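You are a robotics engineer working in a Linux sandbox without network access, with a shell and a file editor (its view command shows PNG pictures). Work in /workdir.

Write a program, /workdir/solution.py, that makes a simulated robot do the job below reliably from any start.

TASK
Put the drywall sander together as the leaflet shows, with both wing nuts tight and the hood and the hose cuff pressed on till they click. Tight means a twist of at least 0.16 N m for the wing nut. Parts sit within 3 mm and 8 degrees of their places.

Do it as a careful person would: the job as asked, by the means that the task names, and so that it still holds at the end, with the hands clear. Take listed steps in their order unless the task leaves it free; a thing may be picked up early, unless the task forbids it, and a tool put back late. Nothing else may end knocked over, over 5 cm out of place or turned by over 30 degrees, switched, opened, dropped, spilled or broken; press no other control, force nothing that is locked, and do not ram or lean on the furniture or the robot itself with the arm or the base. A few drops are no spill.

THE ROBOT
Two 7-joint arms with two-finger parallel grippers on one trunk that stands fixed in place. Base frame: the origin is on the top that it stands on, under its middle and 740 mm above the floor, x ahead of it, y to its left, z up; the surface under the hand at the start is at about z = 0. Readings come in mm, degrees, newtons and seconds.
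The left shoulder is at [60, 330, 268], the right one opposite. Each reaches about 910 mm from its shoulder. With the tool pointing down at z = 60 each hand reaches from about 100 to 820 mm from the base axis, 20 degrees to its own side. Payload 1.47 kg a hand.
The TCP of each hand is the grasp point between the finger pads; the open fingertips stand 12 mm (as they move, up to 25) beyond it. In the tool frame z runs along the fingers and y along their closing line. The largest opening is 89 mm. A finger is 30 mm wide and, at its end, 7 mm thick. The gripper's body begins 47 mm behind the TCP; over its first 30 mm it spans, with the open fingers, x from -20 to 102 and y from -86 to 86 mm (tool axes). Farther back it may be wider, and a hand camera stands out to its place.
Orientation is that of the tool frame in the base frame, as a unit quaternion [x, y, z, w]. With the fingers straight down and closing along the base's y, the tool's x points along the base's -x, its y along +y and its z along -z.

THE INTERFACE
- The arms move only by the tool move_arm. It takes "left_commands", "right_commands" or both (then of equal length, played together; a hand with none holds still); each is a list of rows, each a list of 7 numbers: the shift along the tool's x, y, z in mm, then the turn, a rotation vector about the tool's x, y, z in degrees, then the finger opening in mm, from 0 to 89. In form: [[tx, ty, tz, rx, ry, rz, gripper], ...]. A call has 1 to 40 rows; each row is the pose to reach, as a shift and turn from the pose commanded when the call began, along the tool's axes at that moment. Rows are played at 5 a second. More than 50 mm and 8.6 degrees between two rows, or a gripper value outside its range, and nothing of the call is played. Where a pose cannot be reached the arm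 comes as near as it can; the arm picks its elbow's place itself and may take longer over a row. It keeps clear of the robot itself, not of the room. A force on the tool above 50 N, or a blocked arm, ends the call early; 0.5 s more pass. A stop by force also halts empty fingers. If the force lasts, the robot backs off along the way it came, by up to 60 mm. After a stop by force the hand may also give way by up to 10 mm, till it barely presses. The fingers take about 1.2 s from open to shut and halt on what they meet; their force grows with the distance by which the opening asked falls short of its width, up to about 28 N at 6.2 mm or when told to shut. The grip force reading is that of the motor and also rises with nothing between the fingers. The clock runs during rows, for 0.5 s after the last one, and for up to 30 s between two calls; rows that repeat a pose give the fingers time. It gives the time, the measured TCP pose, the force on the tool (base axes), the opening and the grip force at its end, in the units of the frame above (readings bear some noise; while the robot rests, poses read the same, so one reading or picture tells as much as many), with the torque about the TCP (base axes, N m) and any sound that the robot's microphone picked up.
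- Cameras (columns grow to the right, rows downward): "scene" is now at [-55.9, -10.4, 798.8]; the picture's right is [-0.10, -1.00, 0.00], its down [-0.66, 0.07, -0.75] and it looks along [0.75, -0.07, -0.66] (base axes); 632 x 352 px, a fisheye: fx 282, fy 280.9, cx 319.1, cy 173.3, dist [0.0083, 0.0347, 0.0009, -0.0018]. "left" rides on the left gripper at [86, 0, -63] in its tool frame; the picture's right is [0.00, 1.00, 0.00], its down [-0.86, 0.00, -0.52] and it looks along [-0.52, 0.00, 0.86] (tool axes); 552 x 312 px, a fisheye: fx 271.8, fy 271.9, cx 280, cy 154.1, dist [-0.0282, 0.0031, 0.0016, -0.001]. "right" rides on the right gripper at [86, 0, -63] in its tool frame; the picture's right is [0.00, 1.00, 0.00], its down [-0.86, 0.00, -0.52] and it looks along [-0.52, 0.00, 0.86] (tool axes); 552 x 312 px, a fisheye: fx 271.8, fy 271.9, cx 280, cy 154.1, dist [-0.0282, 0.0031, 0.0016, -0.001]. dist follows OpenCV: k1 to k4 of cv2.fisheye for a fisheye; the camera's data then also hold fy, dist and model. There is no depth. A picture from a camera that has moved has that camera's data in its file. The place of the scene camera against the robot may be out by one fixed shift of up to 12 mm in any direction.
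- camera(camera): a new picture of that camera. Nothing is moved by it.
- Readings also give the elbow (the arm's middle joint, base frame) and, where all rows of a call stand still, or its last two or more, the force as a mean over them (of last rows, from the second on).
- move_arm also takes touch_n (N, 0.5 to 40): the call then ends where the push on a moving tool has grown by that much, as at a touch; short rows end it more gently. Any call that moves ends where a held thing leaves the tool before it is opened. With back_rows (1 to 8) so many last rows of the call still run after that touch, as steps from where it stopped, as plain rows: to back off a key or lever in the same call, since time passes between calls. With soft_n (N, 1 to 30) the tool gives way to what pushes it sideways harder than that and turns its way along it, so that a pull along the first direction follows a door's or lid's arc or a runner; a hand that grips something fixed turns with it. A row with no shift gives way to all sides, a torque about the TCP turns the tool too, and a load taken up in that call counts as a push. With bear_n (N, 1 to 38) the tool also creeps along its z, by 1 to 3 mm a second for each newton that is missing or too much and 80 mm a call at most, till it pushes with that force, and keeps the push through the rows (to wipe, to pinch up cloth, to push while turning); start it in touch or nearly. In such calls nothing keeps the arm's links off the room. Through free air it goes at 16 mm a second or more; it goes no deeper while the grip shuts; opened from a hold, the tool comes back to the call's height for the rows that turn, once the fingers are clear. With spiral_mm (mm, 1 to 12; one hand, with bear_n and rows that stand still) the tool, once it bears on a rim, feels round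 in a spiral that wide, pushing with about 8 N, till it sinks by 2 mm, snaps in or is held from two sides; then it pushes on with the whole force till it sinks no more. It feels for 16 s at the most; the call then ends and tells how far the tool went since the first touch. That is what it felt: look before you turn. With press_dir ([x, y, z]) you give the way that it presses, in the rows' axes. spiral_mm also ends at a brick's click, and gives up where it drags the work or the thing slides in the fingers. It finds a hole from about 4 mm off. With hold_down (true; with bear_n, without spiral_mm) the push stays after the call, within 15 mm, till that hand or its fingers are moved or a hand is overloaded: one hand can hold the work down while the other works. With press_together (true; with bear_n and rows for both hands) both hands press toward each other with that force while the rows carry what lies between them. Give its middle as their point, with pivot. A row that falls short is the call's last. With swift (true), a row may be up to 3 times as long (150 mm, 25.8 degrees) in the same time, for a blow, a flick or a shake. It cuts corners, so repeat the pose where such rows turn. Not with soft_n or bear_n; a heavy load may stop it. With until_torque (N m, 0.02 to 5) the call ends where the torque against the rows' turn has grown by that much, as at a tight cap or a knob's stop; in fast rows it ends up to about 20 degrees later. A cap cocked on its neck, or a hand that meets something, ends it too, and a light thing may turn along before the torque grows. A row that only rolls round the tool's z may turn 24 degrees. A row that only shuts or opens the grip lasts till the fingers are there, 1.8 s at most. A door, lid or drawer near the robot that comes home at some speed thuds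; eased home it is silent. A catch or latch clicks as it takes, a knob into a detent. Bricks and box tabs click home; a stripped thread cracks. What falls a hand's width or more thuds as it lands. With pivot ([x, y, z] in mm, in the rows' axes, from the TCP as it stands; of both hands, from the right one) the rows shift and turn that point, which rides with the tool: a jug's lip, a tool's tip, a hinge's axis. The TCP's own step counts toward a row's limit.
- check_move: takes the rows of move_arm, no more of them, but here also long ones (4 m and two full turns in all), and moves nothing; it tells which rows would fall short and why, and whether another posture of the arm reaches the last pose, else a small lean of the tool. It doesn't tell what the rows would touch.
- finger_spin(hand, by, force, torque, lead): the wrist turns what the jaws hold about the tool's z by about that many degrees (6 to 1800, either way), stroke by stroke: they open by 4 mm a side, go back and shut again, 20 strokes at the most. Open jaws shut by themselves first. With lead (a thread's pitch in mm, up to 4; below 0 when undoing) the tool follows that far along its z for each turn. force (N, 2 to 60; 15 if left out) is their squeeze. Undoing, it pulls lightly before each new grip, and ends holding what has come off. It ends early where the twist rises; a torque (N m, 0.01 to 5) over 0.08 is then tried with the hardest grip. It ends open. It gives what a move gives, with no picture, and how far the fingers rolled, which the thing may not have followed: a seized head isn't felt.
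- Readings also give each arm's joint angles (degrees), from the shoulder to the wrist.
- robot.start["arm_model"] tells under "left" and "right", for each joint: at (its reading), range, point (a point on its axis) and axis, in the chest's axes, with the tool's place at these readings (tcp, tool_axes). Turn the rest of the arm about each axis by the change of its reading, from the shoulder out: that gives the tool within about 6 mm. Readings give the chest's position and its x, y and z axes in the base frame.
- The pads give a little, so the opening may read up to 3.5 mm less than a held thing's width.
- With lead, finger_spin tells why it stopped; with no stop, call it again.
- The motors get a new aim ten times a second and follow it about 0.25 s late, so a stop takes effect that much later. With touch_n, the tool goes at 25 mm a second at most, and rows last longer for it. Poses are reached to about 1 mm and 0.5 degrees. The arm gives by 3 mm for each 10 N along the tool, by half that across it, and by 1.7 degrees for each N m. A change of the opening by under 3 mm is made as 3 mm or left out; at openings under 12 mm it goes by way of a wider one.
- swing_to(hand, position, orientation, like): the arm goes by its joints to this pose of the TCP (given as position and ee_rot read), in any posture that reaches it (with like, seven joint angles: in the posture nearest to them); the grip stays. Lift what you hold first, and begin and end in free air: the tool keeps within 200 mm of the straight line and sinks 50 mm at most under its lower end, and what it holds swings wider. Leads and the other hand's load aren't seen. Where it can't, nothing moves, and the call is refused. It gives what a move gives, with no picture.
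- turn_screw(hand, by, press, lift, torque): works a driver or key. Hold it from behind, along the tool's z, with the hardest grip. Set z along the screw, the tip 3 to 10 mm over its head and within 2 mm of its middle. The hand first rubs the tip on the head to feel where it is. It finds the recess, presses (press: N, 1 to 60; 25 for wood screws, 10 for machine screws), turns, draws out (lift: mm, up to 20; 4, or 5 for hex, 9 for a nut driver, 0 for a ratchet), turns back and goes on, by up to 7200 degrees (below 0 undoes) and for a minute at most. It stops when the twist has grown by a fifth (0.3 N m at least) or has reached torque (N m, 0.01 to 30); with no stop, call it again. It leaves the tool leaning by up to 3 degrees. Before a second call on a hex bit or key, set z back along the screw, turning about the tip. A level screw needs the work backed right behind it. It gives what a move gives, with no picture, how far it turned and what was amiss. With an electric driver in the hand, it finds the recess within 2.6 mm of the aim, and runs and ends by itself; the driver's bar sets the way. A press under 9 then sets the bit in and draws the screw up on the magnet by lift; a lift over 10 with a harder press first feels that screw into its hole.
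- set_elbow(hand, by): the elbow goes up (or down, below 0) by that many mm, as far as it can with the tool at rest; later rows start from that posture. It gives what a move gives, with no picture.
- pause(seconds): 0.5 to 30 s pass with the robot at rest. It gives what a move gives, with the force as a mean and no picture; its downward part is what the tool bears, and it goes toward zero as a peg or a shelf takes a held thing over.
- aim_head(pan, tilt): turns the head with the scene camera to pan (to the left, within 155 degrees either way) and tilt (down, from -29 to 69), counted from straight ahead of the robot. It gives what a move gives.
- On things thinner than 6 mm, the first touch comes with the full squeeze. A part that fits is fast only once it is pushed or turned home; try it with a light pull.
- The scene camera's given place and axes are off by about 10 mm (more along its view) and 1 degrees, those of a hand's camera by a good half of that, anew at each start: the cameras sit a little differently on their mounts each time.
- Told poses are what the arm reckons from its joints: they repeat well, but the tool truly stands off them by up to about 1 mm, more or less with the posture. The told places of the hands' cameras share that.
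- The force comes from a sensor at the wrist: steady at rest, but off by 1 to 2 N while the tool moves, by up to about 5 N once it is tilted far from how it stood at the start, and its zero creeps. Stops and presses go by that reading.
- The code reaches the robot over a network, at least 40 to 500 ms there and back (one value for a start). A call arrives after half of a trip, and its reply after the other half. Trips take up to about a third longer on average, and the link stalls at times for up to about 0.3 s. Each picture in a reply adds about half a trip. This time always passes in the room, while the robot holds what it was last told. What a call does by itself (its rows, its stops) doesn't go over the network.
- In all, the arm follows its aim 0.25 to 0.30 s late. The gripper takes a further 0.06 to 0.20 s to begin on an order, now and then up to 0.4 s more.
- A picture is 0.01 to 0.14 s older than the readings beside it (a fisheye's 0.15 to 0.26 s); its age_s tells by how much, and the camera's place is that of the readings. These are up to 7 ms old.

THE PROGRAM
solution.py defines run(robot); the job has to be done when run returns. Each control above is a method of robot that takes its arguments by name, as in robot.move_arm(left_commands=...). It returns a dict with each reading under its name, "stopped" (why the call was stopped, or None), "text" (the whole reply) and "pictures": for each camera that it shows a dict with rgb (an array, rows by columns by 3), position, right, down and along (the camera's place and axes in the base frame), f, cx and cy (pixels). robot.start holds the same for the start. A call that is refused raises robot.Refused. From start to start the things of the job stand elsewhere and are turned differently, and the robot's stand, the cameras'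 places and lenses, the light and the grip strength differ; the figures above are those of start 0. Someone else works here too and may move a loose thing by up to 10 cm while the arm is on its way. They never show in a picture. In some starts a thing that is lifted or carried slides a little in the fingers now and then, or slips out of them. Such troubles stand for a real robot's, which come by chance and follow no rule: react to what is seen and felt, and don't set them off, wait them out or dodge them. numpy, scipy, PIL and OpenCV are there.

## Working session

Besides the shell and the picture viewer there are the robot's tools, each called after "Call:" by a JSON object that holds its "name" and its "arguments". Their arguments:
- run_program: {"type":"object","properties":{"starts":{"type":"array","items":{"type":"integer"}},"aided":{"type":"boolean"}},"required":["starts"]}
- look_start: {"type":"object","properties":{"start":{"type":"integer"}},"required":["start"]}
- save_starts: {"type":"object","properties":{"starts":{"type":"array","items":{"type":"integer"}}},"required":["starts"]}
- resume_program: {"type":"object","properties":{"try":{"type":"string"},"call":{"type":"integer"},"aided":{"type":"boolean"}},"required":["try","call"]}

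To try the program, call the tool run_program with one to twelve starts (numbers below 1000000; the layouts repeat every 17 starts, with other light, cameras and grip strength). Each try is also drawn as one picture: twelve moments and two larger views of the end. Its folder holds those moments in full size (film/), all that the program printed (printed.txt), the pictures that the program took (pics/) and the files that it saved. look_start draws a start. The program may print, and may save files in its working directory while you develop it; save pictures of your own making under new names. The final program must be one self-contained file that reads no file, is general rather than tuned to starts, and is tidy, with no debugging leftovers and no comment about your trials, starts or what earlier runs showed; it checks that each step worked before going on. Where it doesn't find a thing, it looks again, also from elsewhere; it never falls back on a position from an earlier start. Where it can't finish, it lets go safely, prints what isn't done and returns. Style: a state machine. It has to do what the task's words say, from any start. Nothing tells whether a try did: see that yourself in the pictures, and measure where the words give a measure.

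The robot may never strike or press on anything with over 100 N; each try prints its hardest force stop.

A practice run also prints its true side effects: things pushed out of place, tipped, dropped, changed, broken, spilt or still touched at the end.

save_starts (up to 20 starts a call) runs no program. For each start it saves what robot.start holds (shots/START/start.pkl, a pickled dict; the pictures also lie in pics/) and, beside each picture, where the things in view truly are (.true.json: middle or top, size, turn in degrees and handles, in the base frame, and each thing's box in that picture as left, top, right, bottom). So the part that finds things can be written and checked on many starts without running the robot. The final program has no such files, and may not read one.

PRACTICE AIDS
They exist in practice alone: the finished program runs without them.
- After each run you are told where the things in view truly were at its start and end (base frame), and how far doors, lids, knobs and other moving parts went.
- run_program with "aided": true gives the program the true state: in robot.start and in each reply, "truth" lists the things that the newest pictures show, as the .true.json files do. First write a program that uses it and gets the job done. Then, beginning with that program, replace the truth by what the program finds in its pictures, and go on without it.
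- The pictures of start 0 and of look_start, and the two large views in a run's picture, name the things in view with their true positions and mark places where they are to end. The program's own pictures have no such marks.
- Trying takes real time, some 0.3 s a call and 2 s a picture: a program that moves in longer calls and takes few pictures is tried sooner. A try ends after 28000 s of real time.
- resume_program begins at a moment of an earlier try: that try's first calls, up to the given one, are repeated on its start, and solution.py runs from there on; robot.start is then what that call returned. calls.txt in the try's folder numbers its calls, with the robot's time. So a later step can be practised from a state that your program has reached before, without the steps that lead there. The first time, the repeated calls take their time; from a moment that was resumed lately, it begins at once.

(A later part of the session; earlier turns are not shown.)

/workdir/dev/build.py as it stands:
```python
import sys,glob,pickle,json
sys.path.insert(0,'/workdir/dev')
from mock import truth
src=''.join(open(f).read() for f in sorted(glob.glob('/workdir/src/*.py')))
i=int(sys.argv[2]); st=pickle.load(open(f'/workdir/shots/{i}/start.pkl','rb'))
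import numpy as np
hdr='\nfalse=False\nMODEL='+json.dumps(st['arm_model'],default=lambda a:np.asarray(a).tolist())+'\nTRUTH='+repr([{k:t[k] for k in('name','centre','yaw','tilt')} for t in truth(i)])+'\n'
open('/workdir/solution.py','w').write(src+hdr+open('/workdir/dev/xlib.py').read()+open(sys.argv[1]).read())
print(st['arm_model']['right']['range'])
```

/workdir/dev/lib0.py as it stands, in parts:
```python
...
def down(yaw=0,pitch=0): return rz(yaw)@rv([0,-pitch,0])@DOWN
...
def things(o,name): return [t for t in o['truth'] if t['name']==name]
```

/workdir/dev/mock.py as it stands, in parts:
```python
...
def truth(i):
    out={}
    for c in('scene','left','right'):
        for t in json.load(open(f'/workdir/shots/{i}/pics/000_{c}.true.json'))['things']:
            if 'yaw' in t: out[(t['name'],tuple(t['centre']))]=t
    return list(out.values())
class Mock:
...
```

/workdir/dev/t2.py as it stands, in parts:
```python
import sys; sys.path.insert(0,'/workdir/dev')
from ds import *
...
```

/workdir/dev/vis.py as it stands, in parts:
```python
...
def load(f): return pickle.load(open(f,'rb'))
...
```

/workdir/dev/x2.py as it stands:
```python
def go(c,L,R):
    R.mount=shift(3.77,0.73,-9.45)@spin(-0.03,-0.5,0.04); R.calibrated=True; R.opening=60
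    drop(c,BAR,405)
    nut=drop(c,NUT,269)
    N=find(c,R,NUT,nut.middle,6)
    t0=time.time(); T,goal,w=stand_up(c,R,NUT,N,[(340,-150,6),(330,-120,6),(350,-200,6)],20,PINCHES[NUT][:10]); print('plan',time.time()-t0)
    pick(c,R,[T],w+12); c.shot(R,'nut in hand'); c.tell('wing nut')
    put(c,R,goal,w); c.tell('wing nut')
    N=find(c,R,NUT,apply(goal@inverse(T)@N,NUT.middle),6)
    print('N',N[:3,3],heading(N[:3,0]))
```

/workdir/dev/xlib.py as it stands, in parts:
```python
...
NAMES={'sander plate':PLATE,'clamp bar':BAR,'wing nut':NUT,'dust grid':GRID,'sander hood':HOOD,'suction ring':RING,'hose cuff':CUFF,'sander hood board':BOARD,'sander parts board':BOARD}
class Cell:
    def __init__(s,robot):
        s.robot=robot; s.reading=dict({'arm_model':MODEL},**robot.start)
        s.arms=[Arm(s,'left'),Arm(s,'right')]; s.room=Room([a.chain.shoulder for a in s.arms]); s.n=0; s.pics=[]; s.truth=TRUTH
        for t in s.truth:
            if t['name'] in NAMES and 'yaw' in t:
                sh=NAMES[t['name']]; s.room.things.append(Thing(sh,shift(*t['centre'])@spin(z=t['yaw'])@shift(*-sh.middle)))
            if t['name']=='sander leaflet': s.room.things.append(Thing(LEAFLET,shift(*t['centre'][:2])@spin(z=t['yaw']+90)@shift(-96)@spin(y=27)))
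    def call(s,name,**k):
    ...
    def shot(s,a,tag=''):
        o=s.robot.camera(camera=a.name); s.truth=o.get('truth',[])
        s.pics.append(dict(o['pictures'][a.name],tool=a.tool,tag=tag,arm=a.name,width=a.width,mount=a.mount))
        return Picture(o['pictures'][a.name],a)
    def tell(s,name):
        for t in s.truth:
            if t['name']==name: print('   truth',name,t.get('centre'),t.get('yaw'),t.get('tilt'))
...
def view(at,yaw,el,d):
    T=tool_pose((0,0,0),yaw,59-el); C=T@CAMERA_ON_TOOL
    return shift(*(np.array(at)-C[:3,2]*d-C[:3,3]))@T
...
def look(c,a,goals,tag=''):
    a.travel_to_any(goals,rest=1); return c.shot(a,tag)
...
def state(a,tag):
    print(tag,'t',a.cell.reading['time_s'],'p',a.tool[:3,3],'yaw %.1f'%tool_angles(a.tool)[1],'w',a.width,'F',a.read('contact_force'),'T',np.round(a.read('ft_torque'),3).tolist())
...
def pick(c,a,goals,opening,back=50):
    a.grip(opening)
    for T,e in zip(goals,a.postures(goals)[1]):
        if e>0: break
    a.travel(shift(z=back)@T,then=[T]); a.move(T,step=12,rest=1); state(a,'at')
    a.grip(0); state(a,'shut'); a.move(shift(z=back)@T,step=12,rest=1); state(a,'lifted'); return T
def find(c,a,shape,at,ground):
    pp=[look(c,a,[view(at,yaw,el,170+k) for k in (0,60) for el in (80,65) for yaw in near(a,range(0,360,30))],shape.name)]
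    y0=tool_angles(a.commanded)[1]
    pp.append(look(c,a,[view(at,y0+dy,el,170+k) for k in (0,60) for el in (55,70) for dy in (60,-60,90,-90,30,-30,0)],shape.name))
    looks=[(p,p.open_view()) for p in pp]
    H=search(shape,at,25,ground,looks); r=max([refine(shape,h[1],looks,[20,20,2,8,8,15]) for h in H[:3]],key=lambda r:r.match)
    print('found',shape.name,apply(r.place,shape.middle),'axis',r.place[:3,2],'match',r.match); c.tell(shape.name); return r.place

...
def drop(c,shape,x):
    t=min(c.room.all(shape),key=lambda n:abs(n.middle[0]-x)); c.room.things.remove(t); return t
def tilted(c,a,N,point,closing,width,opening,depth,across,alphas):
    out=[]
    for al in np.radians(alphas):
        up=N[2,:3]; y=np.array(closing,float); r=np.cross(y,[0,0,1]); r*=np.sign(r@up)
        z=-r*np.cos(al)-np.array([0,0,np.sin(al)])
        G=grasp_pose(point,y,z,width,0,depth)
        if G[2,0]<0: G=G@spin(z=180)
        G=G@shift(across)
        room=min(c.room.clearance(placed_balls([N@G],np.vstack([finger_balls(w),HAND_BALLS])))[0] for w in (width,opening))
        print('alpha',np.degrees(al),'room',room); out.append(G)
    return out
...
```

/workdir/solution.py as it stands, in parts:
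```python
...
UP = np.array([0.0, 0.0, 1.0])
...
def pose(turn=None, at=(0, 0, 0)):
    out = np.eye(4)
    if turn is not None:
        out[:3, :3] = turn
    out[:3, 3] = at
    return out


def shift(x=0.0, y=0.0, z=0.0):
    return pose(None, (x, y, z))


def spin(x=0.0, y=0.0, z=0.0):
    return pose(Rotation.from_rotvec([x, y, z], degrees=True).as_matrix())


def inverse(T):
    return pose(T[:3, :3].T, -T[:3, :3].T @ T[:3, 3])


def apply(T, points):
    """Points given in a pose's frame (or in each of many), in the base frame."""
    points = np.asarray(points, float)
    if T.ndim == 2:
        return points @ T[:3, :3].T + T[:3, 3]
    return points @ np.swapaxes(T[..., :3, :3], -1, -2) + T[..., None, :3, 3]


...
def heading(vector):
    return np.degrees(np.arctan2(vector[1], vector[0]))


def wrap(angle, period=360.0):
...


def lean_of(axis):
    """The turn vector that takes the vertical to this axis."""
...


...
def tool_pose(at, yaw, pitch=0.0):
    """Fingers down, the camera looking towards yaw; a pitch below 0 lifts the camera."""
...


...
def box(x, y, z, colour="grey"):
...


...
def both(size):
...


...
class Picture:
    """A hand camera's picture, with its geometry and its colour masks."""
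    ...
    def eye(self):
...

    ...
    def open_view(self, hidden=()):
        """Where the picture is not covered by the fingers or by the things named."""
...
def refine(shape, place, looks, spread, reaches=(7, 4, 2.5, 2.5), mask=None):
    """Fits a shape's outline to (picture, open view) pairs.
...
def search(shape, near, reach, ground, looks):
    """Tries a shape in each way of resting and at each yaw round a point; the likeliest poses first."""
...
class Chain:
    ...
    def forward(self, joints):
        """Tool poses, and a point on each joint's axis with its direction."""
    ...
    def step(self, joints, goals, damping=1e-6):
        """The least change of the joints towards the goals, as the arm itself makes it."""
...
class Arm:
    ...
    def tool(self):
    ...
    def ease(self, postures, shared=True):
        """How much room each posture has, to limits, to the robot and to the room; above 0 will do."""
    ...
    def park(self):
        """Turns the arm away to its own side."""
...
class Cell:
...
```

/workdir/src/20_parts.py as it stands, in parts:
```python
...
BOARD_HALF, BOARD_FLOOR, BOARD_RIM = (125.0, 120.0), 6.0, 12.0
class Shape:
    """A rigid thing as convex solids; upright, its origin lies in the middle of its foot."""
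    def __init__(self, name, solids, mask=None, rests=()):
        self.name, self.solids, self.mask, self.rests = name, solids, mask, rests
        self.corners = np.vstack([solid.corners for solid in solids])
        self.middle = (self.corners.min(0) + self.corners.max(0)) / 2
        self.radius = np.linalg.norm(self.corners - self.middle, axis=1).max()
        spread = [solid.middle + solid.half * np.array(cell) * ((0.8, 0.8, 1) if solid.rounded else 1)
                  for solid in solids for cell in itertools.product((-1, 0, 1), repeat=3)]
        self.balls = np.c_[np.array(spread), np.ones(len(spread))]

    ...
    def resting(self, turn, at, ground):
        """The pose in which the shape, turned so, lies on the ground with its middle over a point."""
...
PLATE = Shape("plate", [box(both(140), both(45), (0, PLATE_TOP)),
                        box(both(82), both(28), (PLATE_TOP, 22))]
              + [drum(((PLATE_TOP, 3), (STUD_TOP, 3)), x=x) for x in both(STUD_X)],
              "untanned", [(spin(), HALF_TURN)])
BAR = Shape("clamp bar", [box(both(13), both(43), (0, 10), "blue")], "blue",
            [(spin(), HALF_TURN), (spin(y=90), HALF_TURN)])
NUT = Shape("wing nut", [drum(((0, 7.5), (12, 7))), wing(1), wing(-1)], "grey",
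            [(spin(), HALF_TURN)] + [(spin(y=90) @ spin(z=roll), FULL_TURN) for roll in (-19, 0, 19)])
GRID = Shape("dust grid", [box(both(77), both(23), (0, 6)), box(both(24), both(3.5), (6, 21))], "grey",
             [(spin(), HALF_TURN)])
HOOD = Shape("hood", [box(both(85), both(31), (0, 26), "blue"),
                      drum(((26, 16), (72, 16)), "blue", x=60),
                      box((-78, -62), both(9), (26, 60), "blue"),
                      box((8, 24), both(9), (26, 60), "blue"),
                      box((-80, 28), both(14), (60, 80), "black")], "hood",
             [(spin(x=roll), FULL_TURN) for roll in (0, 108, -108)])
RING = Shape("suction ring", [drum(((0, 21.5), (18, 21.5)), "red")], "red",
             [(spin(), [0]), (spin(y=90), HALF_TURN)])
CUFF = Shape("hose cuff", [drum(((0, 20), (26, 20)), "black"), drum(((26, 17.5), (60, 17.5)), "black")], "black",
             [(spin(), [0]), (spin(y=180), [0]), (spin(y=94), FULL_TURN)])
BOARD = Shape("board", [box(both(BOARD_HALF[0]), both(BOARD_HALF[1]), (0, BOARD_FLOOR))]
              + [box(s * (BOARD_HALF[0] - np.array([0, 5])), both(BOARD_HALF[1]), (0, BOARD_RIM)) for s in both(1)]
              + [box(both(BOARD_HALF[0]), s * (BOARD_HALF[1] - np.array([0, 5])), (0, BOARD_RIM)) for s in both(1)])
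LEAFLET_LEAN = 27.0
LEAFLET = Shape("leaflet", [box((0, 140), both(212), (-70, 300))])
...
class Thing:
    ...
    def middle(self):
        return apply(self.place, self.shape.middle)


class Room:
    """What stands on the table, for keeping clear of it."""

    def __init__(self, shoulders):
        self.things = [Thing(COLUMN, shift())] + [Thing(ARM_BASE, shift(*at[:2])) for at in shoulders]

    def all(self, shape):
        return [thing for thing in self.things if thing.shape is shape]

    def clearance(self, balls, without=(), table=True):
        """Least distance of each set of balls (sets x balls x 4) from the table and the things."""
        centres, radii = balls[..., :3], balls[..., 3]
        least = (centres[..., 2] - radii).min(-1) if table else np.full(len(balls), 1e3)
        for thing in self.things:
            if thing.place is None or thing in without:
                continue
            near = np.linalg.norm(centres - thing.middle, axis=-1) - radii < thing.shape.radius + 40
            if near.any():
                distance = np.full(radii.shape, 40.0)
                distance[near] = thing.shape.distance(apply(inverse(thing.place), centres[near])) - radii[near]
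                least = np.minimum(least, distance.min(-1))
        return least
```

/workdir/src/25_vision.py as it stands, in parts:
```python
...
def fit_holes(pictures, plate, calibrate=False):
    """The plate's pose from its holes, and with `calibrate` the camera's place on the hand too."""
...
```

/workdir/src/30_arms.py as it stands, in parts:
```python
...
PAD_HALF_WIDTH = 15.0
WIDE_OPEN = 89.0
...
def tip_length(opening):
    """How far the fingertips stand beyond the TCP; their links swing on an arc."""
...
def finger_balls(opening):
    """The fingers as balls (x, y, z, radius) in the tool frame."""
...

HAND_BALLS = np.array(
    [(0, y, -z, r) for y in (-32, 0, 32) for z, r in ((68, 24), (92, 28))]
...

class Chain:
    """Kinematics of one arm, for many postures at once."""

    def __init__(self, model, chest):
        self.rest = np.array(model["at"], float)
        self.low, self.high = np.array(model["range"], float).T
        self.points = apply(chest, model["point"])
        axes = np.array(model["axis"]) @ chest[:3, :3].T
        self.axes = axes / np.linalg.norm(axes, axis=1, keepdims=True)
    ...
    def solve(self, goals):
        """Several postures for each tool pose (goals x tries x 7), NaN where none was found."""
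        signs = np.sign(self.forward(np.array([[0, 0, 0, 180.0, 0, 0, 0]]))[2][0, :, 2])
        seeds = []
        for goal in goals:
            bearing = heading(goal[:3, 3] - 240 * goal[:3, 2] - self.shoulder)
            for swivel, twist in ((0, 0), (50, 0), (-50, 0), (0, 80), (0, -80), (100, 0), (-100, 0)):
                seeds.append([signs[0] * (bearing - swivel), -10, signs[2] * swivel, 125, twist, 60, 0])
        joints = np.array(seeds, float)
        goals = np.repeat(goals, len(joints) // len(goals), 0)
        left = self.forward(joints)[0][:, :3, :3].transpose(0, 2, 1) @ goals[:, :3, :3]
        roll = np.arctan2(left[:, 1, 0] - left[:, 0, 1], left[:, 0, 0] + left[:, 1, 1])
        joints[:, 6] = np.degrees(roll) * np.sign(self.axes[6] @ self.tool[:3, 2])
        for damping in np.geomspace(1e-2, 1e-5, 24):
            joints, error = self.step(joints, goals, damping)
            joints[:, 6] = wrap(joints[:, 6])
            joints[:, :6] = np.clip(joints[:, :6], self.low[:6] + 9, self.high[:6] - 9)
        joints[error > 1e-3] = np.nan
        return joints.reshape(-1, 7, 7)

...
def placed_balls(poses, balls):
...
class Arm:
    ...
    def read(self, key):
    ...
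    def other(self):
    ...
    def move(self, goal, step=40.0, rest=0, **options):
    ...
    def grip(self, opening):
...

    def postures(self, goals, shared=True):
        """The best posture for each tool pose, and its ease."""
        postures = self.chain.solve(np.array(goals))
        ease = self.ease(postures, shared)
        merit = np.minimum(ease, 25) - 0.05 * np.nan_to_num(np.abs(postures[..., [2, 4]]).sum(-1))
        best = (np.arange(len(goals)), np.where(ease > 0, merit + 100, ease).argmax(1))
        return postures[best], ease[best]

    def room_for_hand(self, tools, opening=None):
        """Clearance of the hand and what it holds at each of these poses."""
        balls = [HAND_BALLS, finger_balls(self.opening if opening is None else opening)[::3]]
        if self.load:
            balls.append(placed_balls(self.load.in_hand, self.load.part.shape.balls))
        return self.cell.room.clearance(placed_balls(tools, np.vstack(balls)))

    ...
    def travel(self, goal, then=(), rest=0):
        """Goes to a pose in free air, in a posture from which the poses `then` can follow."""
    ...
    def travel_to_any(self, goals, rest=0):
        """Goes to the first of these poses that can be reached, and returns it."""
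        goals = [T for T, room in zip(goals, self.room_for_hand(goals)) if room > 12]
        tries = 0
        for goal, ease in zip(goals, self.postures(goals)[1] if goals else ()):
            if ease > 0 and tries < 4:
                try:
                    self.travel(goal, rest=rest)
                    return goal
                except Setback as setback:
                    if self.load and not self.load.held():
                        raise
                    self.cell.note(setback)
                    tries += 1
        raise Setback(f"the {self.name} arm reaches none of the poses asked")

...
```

```bash
cd /workdir; cat > dev/t1.py <<'EOF'
import sys; sys.path.insert(0,'/workdir'); sys.path.insert(0,'/workdir/dev')
import solution as S
from solution import *
from mock import Mock
m=Mock(S,0); c=Cell(m); L,R=c.arms; L.park()
rng=np.random.default_rng(0)
G=[]
for i in range(300):
    d=rng.uniform(0,2*np.pi); l=rng.uniform(0,55)
    G.append(shift(rng.uniform(120,500),rng.uniform(-450,300),35)@spin(l*np.cos(d),l*np.sin(d))@tool_pose((0,0,0),rng.uniform(0,360)))
G=np.array(G)
ch=R.chain
def solve(goals,seedset,its=24):
    self=ch
    signs = np.sign(self.forward(np.array([[0, 0, 0, 180.0, 0, 0, 0]]))[2][0, :, 2])
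    seeds=[]
    for goal in goals:
        bearing = heading(goal[:3, 3] - 240 * goal[:3, 2] - self.shoulder)
        for swivel,twist,j6,j4 in seedset: seeds.append([signs[0]*(bearing-swivel),-10,signs[2]*swivel,j4,twist,j6,0])
    joints=np.array(seeds,float); goals=np.repeat(goals,len(seedset),0)
    left = self.forward(joints)[0][:, :3, :3].transpose(0, 2, 1) @ goals[:, :3, :3]
    roll = np.arctan2(left[:, 1, 0] - left[:, 0, 1], left[:, 0, 0] + left[:, 1, 1])
    joints[:, 6] = np.degrees(roll) * np.sign(self.axes[6] @ self.tool[:3, 2])
    for damping in np.geomspace(1e-2, 1e-5, its):
        joints, error = self.step(joints, goals, damping)
        joints[:, 6] = wrap(joints[:, 6])
        joints[:, :6] = np.clip(joints[:, :6], self.low[:6] + 9, self.high[:6] - 9)
    joints[error > 1e-3] = np.nan
    return joints.reshape(-1,len(seedset),7)
base=[(a,b,60,125) for a,b in ((0, 0), (50, 0), (-50, 0), (0, 80), (0, -80), (100, 0), (-100, 0))]
extra=[(s,t,j6,140) for s in (0,60,-60) for t,j6 in ((150,-50),(-150,-50),(100,-50),(-100,-50),(0,-40),(150,40),(-150,40))]
t0=time.time(); Q=solve(G,base); t1=time.time(); E=R.ease(Q,False); print(t1-t0,time.time()-t1,(E.max(1)>0).mean(),(E>0).mean(0))
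Q2=solve(G,extra); E2=R.ease(Q2,False); A=np.c_[E,E2]>3; print(A.any(1).mean())
al=base+extra; got=np.zeros(len(G),bool)
for _ in range(9):
    k=(A&~got[:,None]).sum(0).argmax(); got|=A[:,k]; print(al[k],got.mean())
print(np.c_[G[~got][:,:2,3],G[~got][:,:3,2]][:40])
EOF
export OMP_NUM_THREADS=1; python3 dev/t1.py | head -60
```

```text
0.18723201751708984 0.03157234191894531 0.7933333333333333 [0.71 0.72 0.57 0.68 0.73 0.51 0.34]
0.8833333333333333
(50, 0, 60, 125) 0.71
(-60, -100, -50, 140) 0.8066666666666666
(60, -100, -50, 140) 0.8333333333333334
(-60, 150, -50, 140) 0.85
(60, 100, -50, 140) 0.8633333333333333
(0, 0, 60, 125) 0.87
(60, 0, -40, 140) 0.8766666666666667
(-60, -150, -50, 140) 0.88
(-60, 100, -50, 140) 0.8833333333333333
[[ 135.57 -437.6     0.19   -0.17   -0.97]
 [ 492.72   64.16   -0.55   -0.61   -0.58]
 [ 458.01  250.53   -0.42   -0.17   -0.89]
 [ 287.34  265.94    0.56   -0.54   -0.63]
 [ 498.14  261.71   -0.25   -0.5    -0.83]
 [ 424.71  242.65   -0.03   -0.22   -0.98]
 [ 145.11  180.99    0.06   -0.78   -0.63]
 [ 358.07  269.31   -0.37   -0.6    -0.71]
 [ 305.76  282.35   -0.27   -0.29   -0.92]
 [ 447.99  210.98   -0.24   -0.09   -0.97]
 [ 147.46  -75.02    0.48   -0.64   -0.6 ]
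 [ 299.47  234.47   -0.46   -0.59   -0.67]
 [ 497.73  135.89   -0.21   -0.23   -0.95]
 [ 172.79   77.84    0.73   -0.03   -0.68]
 [ 271.37 -229.44    0.7     0.1    -0.71]
 [ 489.22  223.27   -0.02   -0.17   -0.98]
 [ 152.21  -13.57    0.51   -0.3    -0.81]
 [ 169.62 -387.19    0.51    0.15   -0.84]
 [ 240.53  217.4    -0.06   -0.63   -0.78]
 [ 296.46 -283.1     0.48   -0.05   -0.88]
 [ 123.57 -230.44    0.05    0.06   -1.  ]
 [ 285.47  287.07   -0.66   -0.1    -0.75]
 [ 407.8   184.47   -0.68    0.01   -0.74]
 [ 496.84  239.39   -0.13   -0.07   -0.99]
 [ 150.23 -370.58    0.61   -0.28   -0.74]
 [ 475.4    63.61   -0.49   -0.32   -0.81]
 [ 271.47 -360.69    0.62   -0.26   -0.74]
 [ 495.62   76.32   -0.51   -0.35   -0.79]
 [ 469.95  227.04   -0.2    -0.66   -0.73]
 [ 231.54 -407.74    0.56   -0.4    -0.73]
 [ 194.66 -247.53    0.44    0.09   -0.9 ]
 [ 198.25  244.96    0.56   -0.29   -0.78]
 [ 121.68 -425.32   -0.16   -0.16   -0.97]
 [ 215.61  295.07    0.66   -0.38   -0.65]
 [ 458.08  260.58    0.03   -0.79   -0.61]]
```

```bash
cd /workdir; python3 - <<'EOF'
s=open('src/30_arms.py').read()
s=s.replace("""            for swivel, twist in ((0, 0), (50, 0), (-50, 0), (0, 80), (0, -80), (100, 0), (-100, 0)):
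                seeds.append([signs[0] * (bearing - swivel), -10, signs[2] * swivel, 125, twist, 60, 0])
""","""            seeds += [[signs[0] * (bearing - swivel), -10, signs[2] * swivel, 130, twist, wrist, 0]
                      for swivel, twist, wrist in POSTURE_SEEDS]
""")
s=s.replace("return joints.reshape(-1, 7, 7)","return joints.reshape(-1, len(POSTURE_SEEDS), 7)")
s=s.replace("""class Chain:""","""POSTURE_SEEDS = ([(swivel, 0, 60) for swivel in (0, 50, -50, 100, -100)] + [(0, twist, 60) for twist in both(80)]
                 + [(swivel, twist, -50) for swivel in both(60) for twist in both(110)])


class Chain:""")
old=s[s.index("    def postures(self"):s.index("    def room_for_hand")]
s=s.replace(old,'''    def comfort(self, postures, shared=True):
        """Above 0 for a posture that will do: 1 where it is roomy and plain, less where cramped or twisted."""
        ease = self.ease(postures, shared)
        twist = np.nan_to_num(np.abs(postures[..., [2, 4]]).sum(-1))
        return np.clip(ease / 25, 0, 1) / (1 + (twist / 150) ** 2)

    def reaches(self, goals, shared=False):
        """The comfort of the best posture for each tool pose."""
        return self.comfort(self.chain.solve(np.array(goals)), shared).max(1) if len(goals) else np.zeros(0)

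''')
s=s.replace("for goal, ease in zip(goals, self.postures(goals)[1] if goals else ()):\n            if ease > 0 and tries < 4:","for goal, comfort in zip(goals, self.reaches(goals, shared=True)):\n            if comfort > 0.15 and tries < 4:")
open('src/30_arms.py','w').write(s)
s=open('src/20_parts.py').read()
old=s[s.index('BOARD = Shape'):s.index('LEAFLET_LEAN')]
s=s.replace(old,'''BOARD = Shape("board", [box(both(BOARD_HALF[0]), both(BOARD_HALF[1]), (0, BOARD_FLOOR))])
RIM = Shape("rim", [box(s * (BOARD_HALF[0] - np.array([0, 5])), both(BOARD_HALF[1]), (0, BOARD_RIM)) for s in both(1)]
            + [box(both(BOARD_HALF[0]), s * (BOARD_HALF[1] - np.array([0, 5])), (0, BOARD_RIM)) for s in both(1)])
''')
old=s[s.index('    def clearance(self'):]
s=s.replace(old,'''    def ground(self, points):
        """Height of the table or board under points."""
        points = np.asarray(points, float)
        height = np.zeros(points.shape[:-1])
        for board in self.all(BOARD):
            inside = np.all(np.abs(apply(inverse(board.place), points)[..., :2]) < BOARD_HALF, -1)
            height = np.where(inside, BOARD_FLOOR, height)
        return height

    def headroom(self, balls):
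        """Least height of each set of balls (sets x balls x 4) over the table and the boards."""
        return (balls[..., 2] - balls[..., 3] - self.ground(balls[..., :3])).min(-1)

    def elbowroom(self, balls, without=()):
        """Least distance of each set of balls from the things, up to 40."""
        least = np.full(len(balls), 40.0)
        for thing in self.things:
            if thing.place is not None and thing.shape is not BOARD and thing not in without:
                least = np.minimum(least, thing.distance(balls))
        return least

    def clearance(self, balls, without=()):
        return np.minimum(self.headroom(balls), self.elbowroom(balls, without))


''')
s=s.replace('''        return apply(self.place, self.shape.middle)
''','''        return apply(self.place, self.shape.middle)

    def distance(self, balls):
        """Least distance of each set of balls from this thing, up to 40."""
        centres, radii = apply(inverse(self.place), balls[..., :3].reshape(-1, 3)), balls[..., 3].ravel()
        near = (np.abs(centres - self.shape.middle) - self.shape.half).max(1) - radii < 40
        distance = np.full(len(radii), 40.0)
        distance[near] = self.shape.distance(centres[near]) - radii[near]
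        return distance.reshape(balls.shape[:-1]).min(-1)
''')
s=s.replace("""        self.radius = np""","""        self.half = self.corners.max(0) - self.middle
        self.radius = np""")
open('src/20_parts.py','w').write(s)
EOF
cat > src/40_grasps.py <<'EOF'
# ---------------------------------------------------------------- grasps

MOST_LEAN = 56.0
HOVER = 45.0


def pinch(*contacts, closing):
    return np.array(contacts, float), np.array(closing, float)


def all_round(radius, z):
    return [pinch(*apply(spin(z=a), [(-radius, 0, z), (radius, 0, z)]), closing=spin(z=a)[:3, 0])
            for a in range(0, 180, 15)]


class Handling:
    """How a shape may be taken: to fit it (from above, so deep), to turn it, and how far aslant it may be let go."""

    def __init__(self, fitting, depths, turning, slant):
        self.fitting, self.depths, self.turning, self.slant = fitting, depths, turning, slant


WING_TIPS = [pinch((0, -19, 15.5), (0, 19, 15.5), closing=spin(z=roll)[:3, 1]) for roll in (0, -10, 10, -19, 19)]
HANDLING = {
    BAR: Handling([pinch((-13, 0, 10), (13, 0, 10), closing=(1, 0, 0))], (7.5, 6, 4.5, 3),
                  [pinch((-13, y, z), (13, y, z), closing=(1, 0, 0)) for y in (0, -25, 25) for z in (1, 9)]
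                  + [pinch((x, y, 0), (x, y, 10), closing=(0, 0, 1)) for x in both(9) for y in (0, -25, 25)], 50),
    NUT: Handling(WING_TIPS[:1], (10, 8),
                  WING_TIPS + [pinch((0, 0, 0), (0, -11, 21), (0, 11, 21), closing=(0, 0, 1)),
                               pinch((-7.5, 0, 10), (7.5, 0, 10), closing=(1, 0, 0))], 20),
    GRID: Handling([pinch((0, -3.5, 21), (0, 3.5, 21), closing=(0, 1, 0))], (10.5, 8),
                   [pinch((x, -3.5, 18), (x, 3.5, 18), closing=(0, 1, 0)) for x in (0, -15, 15)]
                   + [pinch((x, -23, z), (x, 23, z), closing=(0, 1, 0)) for x in (0, -40, 40) for z in (1, 5)], 40),
    HOOD: Handling([pinch((-10, -14, 70), (-10, 14, 70), closing=(0, 1, 0))], (12,),
                   [pinch((x, -14, 70), (x, 14, 70), closing=(0, 1, 0)) for x in (-10, -35)]
                   + [pinch((44, 0, 58), (76, 0, 58), closing=(1, 0, 0))], 22),
    RING: Handling(all_round(21.5, 18), (13, 10, 7),
                   all_round(21.5, 13) + all_round(21.5, 5), 40),
    CUFF: Handling(all_round(17.5, 48), (12,), all_round(17.5, 46) + all_round(20, 14), 18),
}


class Grasp:
    """An arm's hold on a part: the tool's pose in the part's frame, the width, and the opening before."""

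    def __init__(self, arm, tool, width, opening):
        self.arm, self.tool, self.width, self.opening = arm, tool, width, opening


def hand_balls(tools, opening):
    return placed_balls(tools, np.vstack([finger_balls(opening), HAND_BALLS]))


def lean_angles(directions):
    """How far each direction is from straight up."""
    return np.degrees(np.arccos(np.clip(directions[..., 2], -1, 1)))


class Planner:
    """Chooses how a part is taken and where it goes."""

    def __init__(self, cell):
        self.room, self.arms = cell.room, cell.arms

    def options(self, place, pinch, approaches, offsets, strain):
        """Grasps by one pinch that an arm reaches, as (merit, margin, arm's number, tool pose) arrays."""
        contacts, closing = pinch
        span = contacts @ closing
        tip = tip_length(np.ptp(span))
        middle = contacts.mean(0) + closing * ((span.min() + span.max()) / 2 - span.mean())
        first = -UP if abs(closing[2]) < 0.5 else np.array([1.0, 0, 0])
        turns = Rotation.from_rotvec(np.outer(approaches, closing), degrees=True).as_matrix()
        frames = np.concatenate([turns @ np.array([np.cross(y, first), y, first]).T for y in (closing, -closing)])
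        lean, later = lean_angles(-frames[:, :, 2] @ place[:3, :3].T), strain(-frames[:, :, 2])
        keep = np.maximum(lean, later) <= MOST_LEAN
        cost = 0.004 * (lean ** 2 + later ** 2)[keep] + 8 * abs(place[2, :3] @ closing)
        frames = frames[keep]
        steps = np.array([(across, 0, tip - depth) for across, depth in offsets])
        tools = np.tile(np.eye(4), (len(frames), len(steps), 1, 1))
        tools[..., :3, :3] = frames[:, None]
        tools[..., :3, 3] = middle - steps @ frames.transpose(0, 2, 1)
        touch = (contacts - tools[..., None, :3, 3]) @ tools[..., :3, :3]
        margin = np.minimum(PAD_HALF_WIDTH - np.abs(touch[..., 0]), tip - touch[..., 2]).min(-1)
        comfort = np.array([arm.reaches(place @ tools[:, 0]) for arm in self.arms]).T
        merit = (1.5 * np.minimum(margin, 7) + 0.1 * margin - cost[:, None])[..., None] + 4 * comfort[:, None]
        attitude, offset, arm = np.nonzero((margin > 1.4)[..., None] & (comfort > 0.1)[:, None])
        return merit[attitude, offset, arm], arm, tools[attitude, offset]

    def grasps(self, part, place, pinches, approaches, offsets, strain=lambda hands: np.zeros(len(hands))):
        """The grasps for which there is room, the best first; strain tells the hand's lean at setting down."""
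        body = Thing(part.shape, place)
        waiting = []
        for pinch_ in pinches:
            if abs(place[2, :3] @ pinch_[1]) < 0.45:
                width = float(np.ptp(pinch_[0] @ pinch_[1]))
                merit, arms, tools = self.options(place, pinch_, approaches, offsets, strain)
                ends = placed_balls(place @ tools, finger_ends(width))
                low = self.room.headroom(ends) > 0.4
                waiting += zip(merit[low], arms[low], tools[low], itertools.repeat(width))
        waiting.sort(key=lambda item: -item[0])
        ready = []
        while waiting or ready:
            if waiting and (not ready or ready[-1][0] < waiting[0][0] + 6):
                batch, waiting = waiting[:200], waiting[200:]
                for width in {item[3] for item in batch}:
                    merit, arms, tools, _ = zip(*[item for item in batch if item[3] == width])
                    room, opening = self.room_to_close(part, body, place @ np.array(tools), width)
                    ready += [(merit[i] + 1.5 * min(room[i], 4), Grasp(self.arms[arms[i]], tools[i], width, opening[i]))
                              for i in np.flatnonzero(room > 0.8)]
                ready.sort(key=lambda item: item[0])
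            else:
                grasp = ready.pop()[1]
                if self.free_above(part, body, place @ grasp.tool, grasp.opening):
                    yield grasp

    def room_to_close(self, part, body, tools, width):
        """The room for fingers that close on a part, and the opening that gives the most."""
        shut = hand_balls(tools, width)
        room = np.where(self.room.headroom(shut) > 0.4, self.room.elbowroom(shut, [part]), -1)
        openings = np.minimum(width + np.array([16, 11, 7]), WIDE_OPEN)
        rooms = np.full((len(openings), len(tools)), -1.0)
        for row, opening in zip(rooms, openings):
            todo = (room > 0.8) & (rooms.max(0) < 4)
            balls = hand_balls(tools[todo], opening)
            row[todo] = np.minimum(self.room.elbowroom(balls, [part]), body.distance(balls))
        return np.minimum(room, rooms.max(0)), openings[rooms.argmax(0)]

    def free_above(self, part, body, tool, opening):
        balls = hand_balls([shift(z=z) @ tool for z in (3, 7, 12, 20, 30, HOVER)], opening)
        return min(self.room.elbowroom(balls, [part]).min(), body.distance(balls).min()) > 0.8

    def fitting(self, part, place, seats):
        """A grasp with which the part can go straight to one of its seats, and those seats."""
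        handling = HANDLING[part.shape]
        if lean_angles(place[:3, 2]) > 25:
            return None
        offsets = itertools.product((0,) if part.shape is NUT else (0, -4, 4), handling.depths)
        for grasp in itertools.islice(self.grasps(part, place, handling.fitting, [0], list(offsets)), 40):
            usable = self.usable_seats(part, grasp, seats)
            if usable:
                return grasp, usable
        return None

    def usable_seats(self, part, grasp, seats):
        """The seats at which the arm has room with this grasp, the most comfortable first."""
        sweep = [spin(z=-angle) for angle in range(0, 181, 30)] if part.shape is NUT else [spin()]
        tools = np.array([seat @ turn @ grasp.tool for seat in seats for turn in sweep])
        room = self.room.elbowroom(hand_balls(tools, grasp.width + 6), [part]).reshape(len(seats), -1).min(1)
        body = self.room.elbowroom(placed_balls(tools, HAND_BALLS), [part]).reshape(len(seats), -1).min(1)
        comfort = grasp.arm.reaches(tools).reshape(len(seats), -1).min(1) * (room > -1) * np.clip(body / 25, 0, 1)
        return [seats[i] for i in np.argsort(-comfort) if comfort[i] > 0.2]

    def spots(self, part):
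        """Places on the boards, the roomiest first."""
        cells = [(x, y, BOARD_FLOOR) for x in range(-75, 76, 25) for y in range(-75, 76, 25)]
        points = np.vstack([apply(board.place, cells) for board in self.room.all(BOARD)])
        room = self.room.elbowroom(np.c_[points + 3 * UP, np.full(len(points), 35)][:, None], [part])
        merit = room - 0.04 * np.linalg.norm(points - part.middle, axis=1)
        chosen = []
        for point in points[np.argsort(-merit)]:
            if all(np.linalg.norm(point - other) > 45 for other in chosen):
                chosen.append(point)
        return chosen[:16]

    def put_downs(self, part, grasp, up, spots):
        """Poses for the part on a free spot, with its direction `up` upwards, the best first."""
        attitude = spin(*-lean_of(up))
        flat = part.shape.resting(attitude, (0, 0), 0) @ grasp.tool
        balls = hand_balls([flat], grasp.width)[0]
        if (balls[:, 2] - balls[:, 3]).min() < 1.5:
            return []
        places = np.array([part.shape.resting(spin(z=yaw) @ attitude, spot, spot[2])
                           for spot in spots for yaw in range(0, 360, 20)])
        tools = places @ grasp.tool
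        around = self.room.elbowroom(placed_balls(places, part.shape.balls), [part])
        hand = self.room.elbowroom(hand_balls(tools, grasp.width + 16), [part])
        merit = np.minimum(around, 35) / 35 + np.minimum(hand, 20) / 20 - np.repeat(np.arange(len(spots)), 18) / 30
        roomy = np.flatnonzero((around > 10) & (hand > 5))
        comfort = grasp.arm.reaches(tools[roomy])
        return [places[roomy[i]] for i in np.argsort(-merit[roomy] - comfort) if comfort[i] > 0.25]

    def staging(self, part, seats):
        """A grasp and put-downs that bring a part nearer to being fitted: upright, else laid over, else moved."""
        handling, spots = HANDLING[part.shape], self.spots(part)
        offsets = list(itertools.product(range(-12, 13, 3), np.arange(2, 13, 1.25)))
        now = part.place[2, :3]
        for slant in (handling.slant, 100, None):
            if slant == 100 and lean_angles(now) < 135:
                continue

            def strain(hands):
                if slant is None:
                    return np.degrees(np.arccos(np.clip(hands @ now, -1, 1)))
                return np.maximum(lean_angles(hands) - slant, 0)

            tried = 0
            for grasp in self.grasps(part, part.place, handling.turning, np.arange(0, 360, 7.5), offsets, strain):
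                hand = -grasp.tool[:3, 2]
                tilt = slant and np.clip(lean_angles(hand) - 30, 0, slant)
                up = now if slant is None else spin(*lean_of(hand) * tilt / max(lean_angles(hand), 1))[:3, 2]
                places = self.put_downs(part, grasp, up, spots)
                tried += 1 if places else 0.1
                if slant == handling.slant:
                    places = list(itertools.islice(
                        (P for P in places[:12] if self.fitting(part, settled(part.shape, P), seats)), 3))
                if places:
                    return grasp, places[:6]
                if tried > 6:
                    break
        return None


def settled(shape, place):
    """Where a part that is let go a little aslant comes to stand."""
    foot = apply(place, shape.corners)[:, 2].min()
    return shape.resting(pose((spin(*-lean_of(place[:3, 2])) @ place)[:3, :3]), apply(place, shape.middle), foot)
EOF
python3 - <<'EOF'
s=open('/workdir/src/30_arms.py').read()
s=s.replace('''HAND_BALLS = np.array(''','''def finger_ends(opening):
    """The corners of the fingertips, as balls of no size."""
    across = [side * (opening / 2 + out) for side in both(1) for out in (0, 7)]
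    return np.array(list(itertools.product(both(PAD_HALF_WIDTH), across, [tip_length(opening)], [0])))


HAND_BALLS = np.array(''')
open('/workdir/src/30_arms.py','w').write(s)
s=open('/workdir/dev/xlib.py').read()
s=s[:s.index('def tilted(')]
s=s.replace("""            if t['name']=='sander leaflet'""","""                if sh is BOARD: s.room.things[-1].place[2,3]=0; s.room.things.append(Thing(RIM,s.room.things[-1].place))
                if t['tilt']>20: s.room.things[-1].place=sh.resting(spin(z=t['yaw'])@(spin(x=t['tilt']) if sh is HOOD else spin(y=t['tilt'])),t['centre'],6 if t['centre'][2]>12 else 0)
            if t['name']=='sander leaflet'""")
s=s.replace("for T,e in zip(goals,a.postures(goals)[1]):\n        if e>0: break","T=goals[np.argmax(a.reaches(goals))]")
s+='''
def seats(shape,plate,k=1):
    if shape is BAR: return [plate@shift(120*k,0,14)@spin(z=a) for a in (0,180)]
    if shape is NUT: return [plate@shift(120*k,0,24)@spin(z=a) for a in range(0,360,20)]
    if shape in (GRID,HOOD): return [plate@shift(0,0,14)@spin(z=a) for a in (0,180)]
    return [plate@shift(60*k,0,40 if shape is RING else 60)@spin(z=a) for a in range(0,360,15)]
def take(c,part,g):
    a=g.arm; a.other.park(); a.grip(g.opening); T=part.place@g.tool
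    print(a.name,'takes',part.shape.name,'lean',lean_angles(-T[:3,2]).round(),'opening',g.opening)
    a.travel(shift(z=HOVER)@T,then=[T]); a.move(T,step=12,rest=1); state(a,'at')
    a.grip(0); state(a,'shut'); part.place=None; a.move(shift(z=HOVER)@T,step=12,rest=1); state(a,'lifted'); c.shot(a,'in hand'); c.tell(TN[part.shape])
def put(c,part,g,P):
    a=g.arm; goal=P@g.tool; print('put lean',lean_angles(-goal[:3,2]).round(),'part tilt',lean_angles(P[:3,2]).round())
    a.travel(shift(z=HOVER)@goal,then=[goal],rest=1); c.shot(a,'turned'); c.tell(TN[part.shape])
    a.move(shift(z=7)@goal,step=15,rest=1); a.move(shift(z=-4)@goal,step=2,touch_n=2.5); state(a,'set down'); print('goal',goal[:3,3])
    a.grip(g.width+16); c.shot(a,'set'); c.tell(TN[part.shape]); a.move(shift(z=70)@a.commanded); part.place=settled(part.shape,P)
TN={v:k for k,v in NAMES.items()}
'''
open('/workdir/dev/xlib.py','w').write(s)
EOF
cat > dev/t1.py <<'EOF'
import sys; sys.path.insert(0,'/workdir'); sys.path.insert(0,'/workdir/dev')
import solution as S
from solution import *
from mock import Mock,truth
for i in eval(sys.argv[1]):
    S.TRUTH=truth(i); m=Mock(S,i); del_=None; S.MODEL=m.start['arm_model']; c=Cell(m); L,R=c.arms; pl=Planner(c); plate=c.room.all(PLATE)[0].place
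    print('== start',i)
    for shape in (BAR,NUT,GRID,HOOD,RING,CUFF):
        for k,part in zip((1,-1),c.room.all(shape)):
            st=seats(shape,plate,k); line=f'{shape.name:12s} {part.middle.round()} '
            for step in range(4):
                t0=time.time(); f=pl.fitting(part,part.place,st)
                if f: line+=f'fit {f[0].arm.name[0]} o{f[0].opening-f[0].width:.0f} n{len(f[1])} ({time.time()-t0:.1f}s)'; break
                f=pl.staging(part,st)
                if not f: line+='FAIL'; break
                g,P=f[0],f[1][0]; tilt=lean_angles(P[:3,2])
                line+=f"{g.arm.name[0]} w{g.width:.0f} o{g.opening-g.width:.0f} lean {lean_angles(-(part.place@g.tool)[:3,2]):.0f}>{lean_angles(-(P@g.tool)[:3,2]):.0f} tilt {tilt:.0f} at {P[:2,3].round()} ({time.time()-t0:.1f}s) | "
                part.place=settled(shape,P) if tilt<=HANDLING[shape].slant+.1 else P
            print(line); part.place=None
EOF
python3 dev/build.py dev/x2.py 0; export OMP_NUM_THREADS=1; timeout 550 python3 dev/t1.py '[0,1,2,3]'
```

```text
[[-175.0, 175.0], [-116.0, 118.0], [-175.0, 175.0], [-3.0, 181.0], [-175.0, 175.0], [-95.0, 178.0], [-175.0, 175.0]]
== start 0
clamp bar    [ 405. -115.   11.] fit l o11 n2 (0.1s)
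clamp bar    [ 414. -167.   11.] fit l o16 n2 (0.1s)
wing nut     [ 214. -248.    8.] l w21 o7 lean 0>0 tilt 90 at [ 358. -170.] (0.9s) | r w38 o16 lean 38>33 tilt 20 at [ 362. -163.] (1.1s) | fit l o16 n18 (0.2s)
wing nut     [ 269. -168.   14.] l w21 o16 lean 0>0 tilt 90 at [ 333. -170.] (0.9s) | r w38 o16 lean 38>33 tilt 20 at [ 337. -163.] (1.1s) | fit l o16 n18 (0.2s)
dust grid    [301. 474.  17.] fit l o16 n2 (0.0s)
hood         [406. 471.  46.] fit l o16 n2 (0.0s)
suction ring [ 424. -230.   15.] fit l o16 n24 (0.3s)
hose cuff    [ 281. -261.   26.] r w35 o16 lean 42>35 tilt 18 at [ 340. -218.] (1.3s) | fit l o16 n24 (0.2s)
== start 1
clamp bar    [ 351. -158.   11.] fit l o16 n2 (0.1s)
clamp bar    [ 353. -228.   11.] fit l o16 n2 (0.1s)
wing nut     [ 147. -211.    8.] l w38 o16 lean 37>33 tilt 20 at [ 336. -204.] (1.4s) | fit l o16 n18 (0.2s)
wing nut     [ 206. -276.   14.] r w38 o16 lean 38>33 tilt 20 at [ 335. -206.] (1.3s) | fit l o16 n18 (0.2s)
dust grid    [254. 382.  17.] r w7 o16 lean 8>8 tilt 0 at [ 357. -153.] (1.5s) | fit l o16 n2 (0.0s)
hood         [358. 391.  46.] fit l o16 n2 (0.0s)
suction ring [ 402. -292.   15.] fit r o16 n24 (0.3s)
hose cuff    [ 277. -320.   26.] r w35 o16 lean 34>42 tilt 18 at [338. 355.] (2.3s) | fit l o16 n24 (0.2s)
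== start 2
clamp bar    [ 361. -193.   11.] fit l o16 n1 (0.1s)
clamp bar    [ 351. -267.   11.] fit l o16 n2 (0.1s)
wing nut     [ 177. -320.    9.] FAIL
wing nut     [ 216. -283.   14.] l w38 o16 lean 0>0 tilt 90 at [ 338. -284.] (1.0s) | r w38 o16 lean 38>33 tilt 20 at [ 336. -293.] (1.0s) | fit l o16 n18 (0.2s)
dust grid    [258. 317.  17.] fit r o16 n2 (0.0s)
hood         [357. 361.  46.] fit l o16 n2 (0.0s)
suction ring [ 280. -207.   15.] fit l o16 n24 (0.3s)
hose cuff    [ 248. -357.   26.] r w35 o16 lean 42>35 tilt 18 at [288. 322.] (1.2s) | fit r o16 n24 (0.2s)
== start 3
clamp bar    [297. -78.  11.] fit l o16 n2 (0.1s)
clamp bar    [ 301. -148.   11.] fit l o16 n2 (0.1s)
wing nut     [ 121. -211.    8.] l w38 o7 lean 5>5 tilt 85 at [ 284. -108.] (1.1s) | l w38 o16 lean 33>33 tilt 20 at [ 280. -102.] (1.4s) | fit l o16 n18 (0.2s)
wing nut     [ 195. -118.   14.] l w38 o16 lean 37>33 tilt 20 at [ 233. -126.] (1.3s) | fit l o16 n18 (0.2s)
dust grid    [200. 475.  17.] l w7 o16 lean 0>0 tilt 0 at [ 230. -126.] (1.5s) | fit l o16 n2 (0.0s)
hood         [316. 441.  32.] l w32 o7 lean 3>3 tilt 108 at [252. 481.] (1.8s) | l w32 o7 lean 3>3 tilt 108 at [252. 481.] (1.7s) | l w32 o7 lean 3>3 tilt 108 at [252. 481.] (1.7s) | l w32 o7 lean 3>3 tilt 108 at [252. 481.] (1.7s) | 
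suction ring [ 270. -212.   15.] fit l o16 n24 (0.3s)
hose cuff    [ 209. -227.   36.] fit l o16 n24 (0.3s)
```

```bash
cd /workdir; cat > dev/x2.py <<'EOF'
def go(c,L,R):
    R.mount=shift(3.77,0.73,-9.45)@spin(-0.03,-0.5,0.04); R.calibrated=True; R.opening=60
    drop(c,BAR,405); pl=Planner(c); P=c.room.all(PLATE)[0]
    pics=[look(c,R,[view(P.middle,y+e,el,220) for e in (0,15,-15,30,-30)],'plate') for y,el in ((20,80),(80,65))]
    P.place=fit_holes(pics,P.place)[0]; print('plate',P.place[:3,3],heading(P.place[:3,0]))
    nut=min(c.room.all(NUT),key=lambda n:abs(n.middle[0]-269)); st=seats(NUT,P.place,1)
    for _ in range(4):
        R.other.park(); nut.place=find(c,R,NUT,nut.middle,6)
        pl.arms=[R]; f=pl.fitting(nut,nut.place,st)
        if f: break
        pl.arms=[L,R]; g,Ps=pl.staging(nut,st); take(c,nut,g); put(c,nut,g,Ps[0])
    g,st=f; take(c,nut,g); goal=st[0]@g.tool
    print('G',g.tool.tolist()); print('goal',goal.tolist())
    R.travel(shift(z=16)@goal,then=[goal]+[goal@spin(z=a) for a in (60,120,180)],rest=2); state(R,'over'); c.shot(R,'over'); c.tell('wing nut')
EOF
python3 dev/build.py dev/x2.py 0
```

```text
[[-175.0, 175.0], [-116.0, 118.0], [-175.0, 175.0], [-3.0, 181.0], [-175.0, 175.0], [-95.0, 178.0], [-175.0, 175.0]]
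```

Call:
{"name": "resume_program", "arguments": {"try": "012_start0", "call": 37, "aided": true}}

```text
start 0: the program crashed; ended at 83 s after 17 calls; force stops 0; side effects: none; picture: runs/017_start0/film.png
truly, at the start (base frame, mm): sander plate middle [397.0, 150.0, 17.0], turned -70.0 degrees; clamp bar middle [405.0, -115.0, 11.0], turned -90.0 degrees; dust grid middle [301.0, 474.0, 17.0], turned -92.0 degrees; clamp bar middle [414.0, -167.0, 11.0], turned 72.0 degrees; suction ring middle [424.0, -230.0, 15.0], turned 178.0 degrees; wing nut middle [214.0, -248.0, 8.0], turned 53.0 degrees; sander hood middle [406.0, 471.0, 46.0], turned -92.0 degrees; wing nut middle [269.0, -168.0, 13.0], turned 95.0 degrees; hose cuff middle [281.0, -261.0, 26.0], turned 77.0 degrees; sander hood board middle [361.0, 472.0, 6.0], turned -92.0 degrees; sander parts board middle [360.0, -185.0, 6.0], turned -90.0 degrees; sander leaflet middle [608.0, 202.0, 133.0], turned -88.0 degrees
truly, at the end (base frame, mm): sander plate middle [396.0, 148.0, 17.0], turned -70.0 degrees; clamp bar middle [437.0, 35.0, 19.0], turned 110.0 degrees; dust grid middle [301.0, 474.0, 17.0], turned -92.0 degrees; clamp bar middle [414.0, -167.0, 11.0], turned 71.0 degrees; suction ring middle [424.0, -230.0, 15.0], turned 178.0 degrees; wing nut middle [214.0, -248.0, 8.0], turned 53.0 degrees; sander hood middle [406.0, 471.0, 46.0], turned -92.0 degrees; wing nut middle [269.0, -168.0, 13.0], turned 95.0 degrees; hose cuff middle [281.0, -261.0, 26.0], turned 77.0 degrees; sander parts board middle [360.0, -185.0, 6.0], turned -90.0 degrees; orange crew t-shirt middle [192.0, 843.0, 44.0], its own corners (two of the hem, then the upper outer ends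) [[98.0, 835.0, 3.0], [202.0, 862.0, 2.0], [111.0, 714.0, 12.0], [123.0, 902.0, 1.0]], the middle of its top edge [302.0, 811.0, 4.0], 12% lying open; sander hood board middle [361.0, 472.0, 6.0], turned -92.0 degrees
plate [395.52 148.93   0.  ] -70.12026507046679
found wing nut [ 268.51 -167.05   13.97] axis [-0.99 -0.11 -0.06] match 0.8192771084337349
   truth wing nut [214.0, -248.0, 8.0] 53.0 90
   truth wing nut [269.0, -168.0, 13.0] 95.0 90
Traceback (most recent call last):
  File "solution.py", line 1222, in run
    try: go(c,L,R)
         ~~^^^^^^^
  File "solution.py", line 1254, in go
    pl.arms=[L,R]; g,Ps=pl.staging(nut,st); take(c,nut,g); put(c,nut,g,Ps[0])
                   ^^^^
TypeError: cannot unpack non-iterable NoneType object
```

```bash
cd /workdir; cat > dev/t3.py <<'EOF'
import sys; sys.path.insert(0,'/workdir'); sys.path.insert(0,'/workdir/dev')
import solution as S
from solution import *
from mock import Mock,truth
m=Mock(S,0); c=Cell(m); L,R=c.arms; pl=Planner(c); drop(c,BAR,405)
d=pickle.load(open('/workdir/runs/017_start0/data.pkl','rb'))['pics']
class FA: pass
pp=[]
for p in d[-2:]:
    a=FA(); a.tool=p['tool']; a.width=p['width']; a.mount=p['mount']; a.calibrated=True; pp.append(Picture(p,a))
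looks=[(p,p.open_view()) for p in pp]
nut=min(c.room.all(NUT),key=lambda n:abs(n.middle[0]-269))
H=search(NUT,nut.middle,25,6,looks); r=max([refine(NUT,h[1],looks,[20,20,2,8,8,15]) for h in H[:3]],key=lambda r:r.match)
nut.place=r.place; print(r.place, apply(r.place,NUT.corners)[:,2].min())
h=HANDLING[NUT]; offsets = list(itertools.product(range(-12, 13, 3), np.arange(2, 13, 1.25))); now=nut.place[2,:3]
sp=pl.spots(nut)
for k,g in zip(range(12),pl.grasps(nut,nut.place,h.turning,np.arange(0,360,7.5),offsets,lambda hands:np.degrees(np.arccos(np.clip(hands @ now, -1, 1))))):
    print(g.arm.name,g.width,g.opening,(hand_balls([nut.place@g.tool],g.width)[0][:,2]).min(),len(pl.put_downs(nut,g,now,sp)))
EOF
export OMP_NUM_THREADS=1; python3 dev/t3.py
```

```text
[[   0.08    0.09   -0.99  278.94]
 [  -0.28   -0.95   -0.11 -165.95]
 [  -0.96    0.29   -0.06   14.56]
 [   0.      0.      0.      1.  ]] 6.809651716984922
left 21.0 28.0 7.914629870465191 0
left 21.0 28.0 9.16217635345955 0
left 21.0 28.0 8.616593730350196 0
left 21.0 28.0 7.914629870465191 0
right 21.0 28.0 7.914629870465191 0
right 21.0 28.0 7.914629870465191 0
left 21.0 28.0 8.095281924732973 0
left 21.0 28.0 8.095281924732973 0
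left 21.0 28.0 9.16217635345955 0
left 21.0 28.0 8.616593730350196 0
right 21.0 28.0 8.616593730350196 0
right 21.0 28.0 9.16217635345955 0
```

```bash
cd /workdir; sed -i 's/if (balls\[:, 2\] - balls\[:, 3\]).min() < 1.5:/if (balls[:, 2] - balls[:, 3]).min() < -1:/' src/40_grasps.py; python3 dev/build.py dev/x2.py 0; export OMP_NUM_THREADS=1; python3 dev/t3.py | tail -4
```

```text
[[-175.0, 175.0], [-116.0, 118.0], [-175.0, 175.0], [-3.0, 181.0], [-175.0, 175.0], [-95.0, 178.0], [-175.0, 175.0]]
left 21.0 28.0 9.16217635345955 108
left 21.0 28.0 8.616593730350196 108
right 21.0 28.0 8.616593730350196 103
right 21.0 28.0 9.16217635345955 108
```

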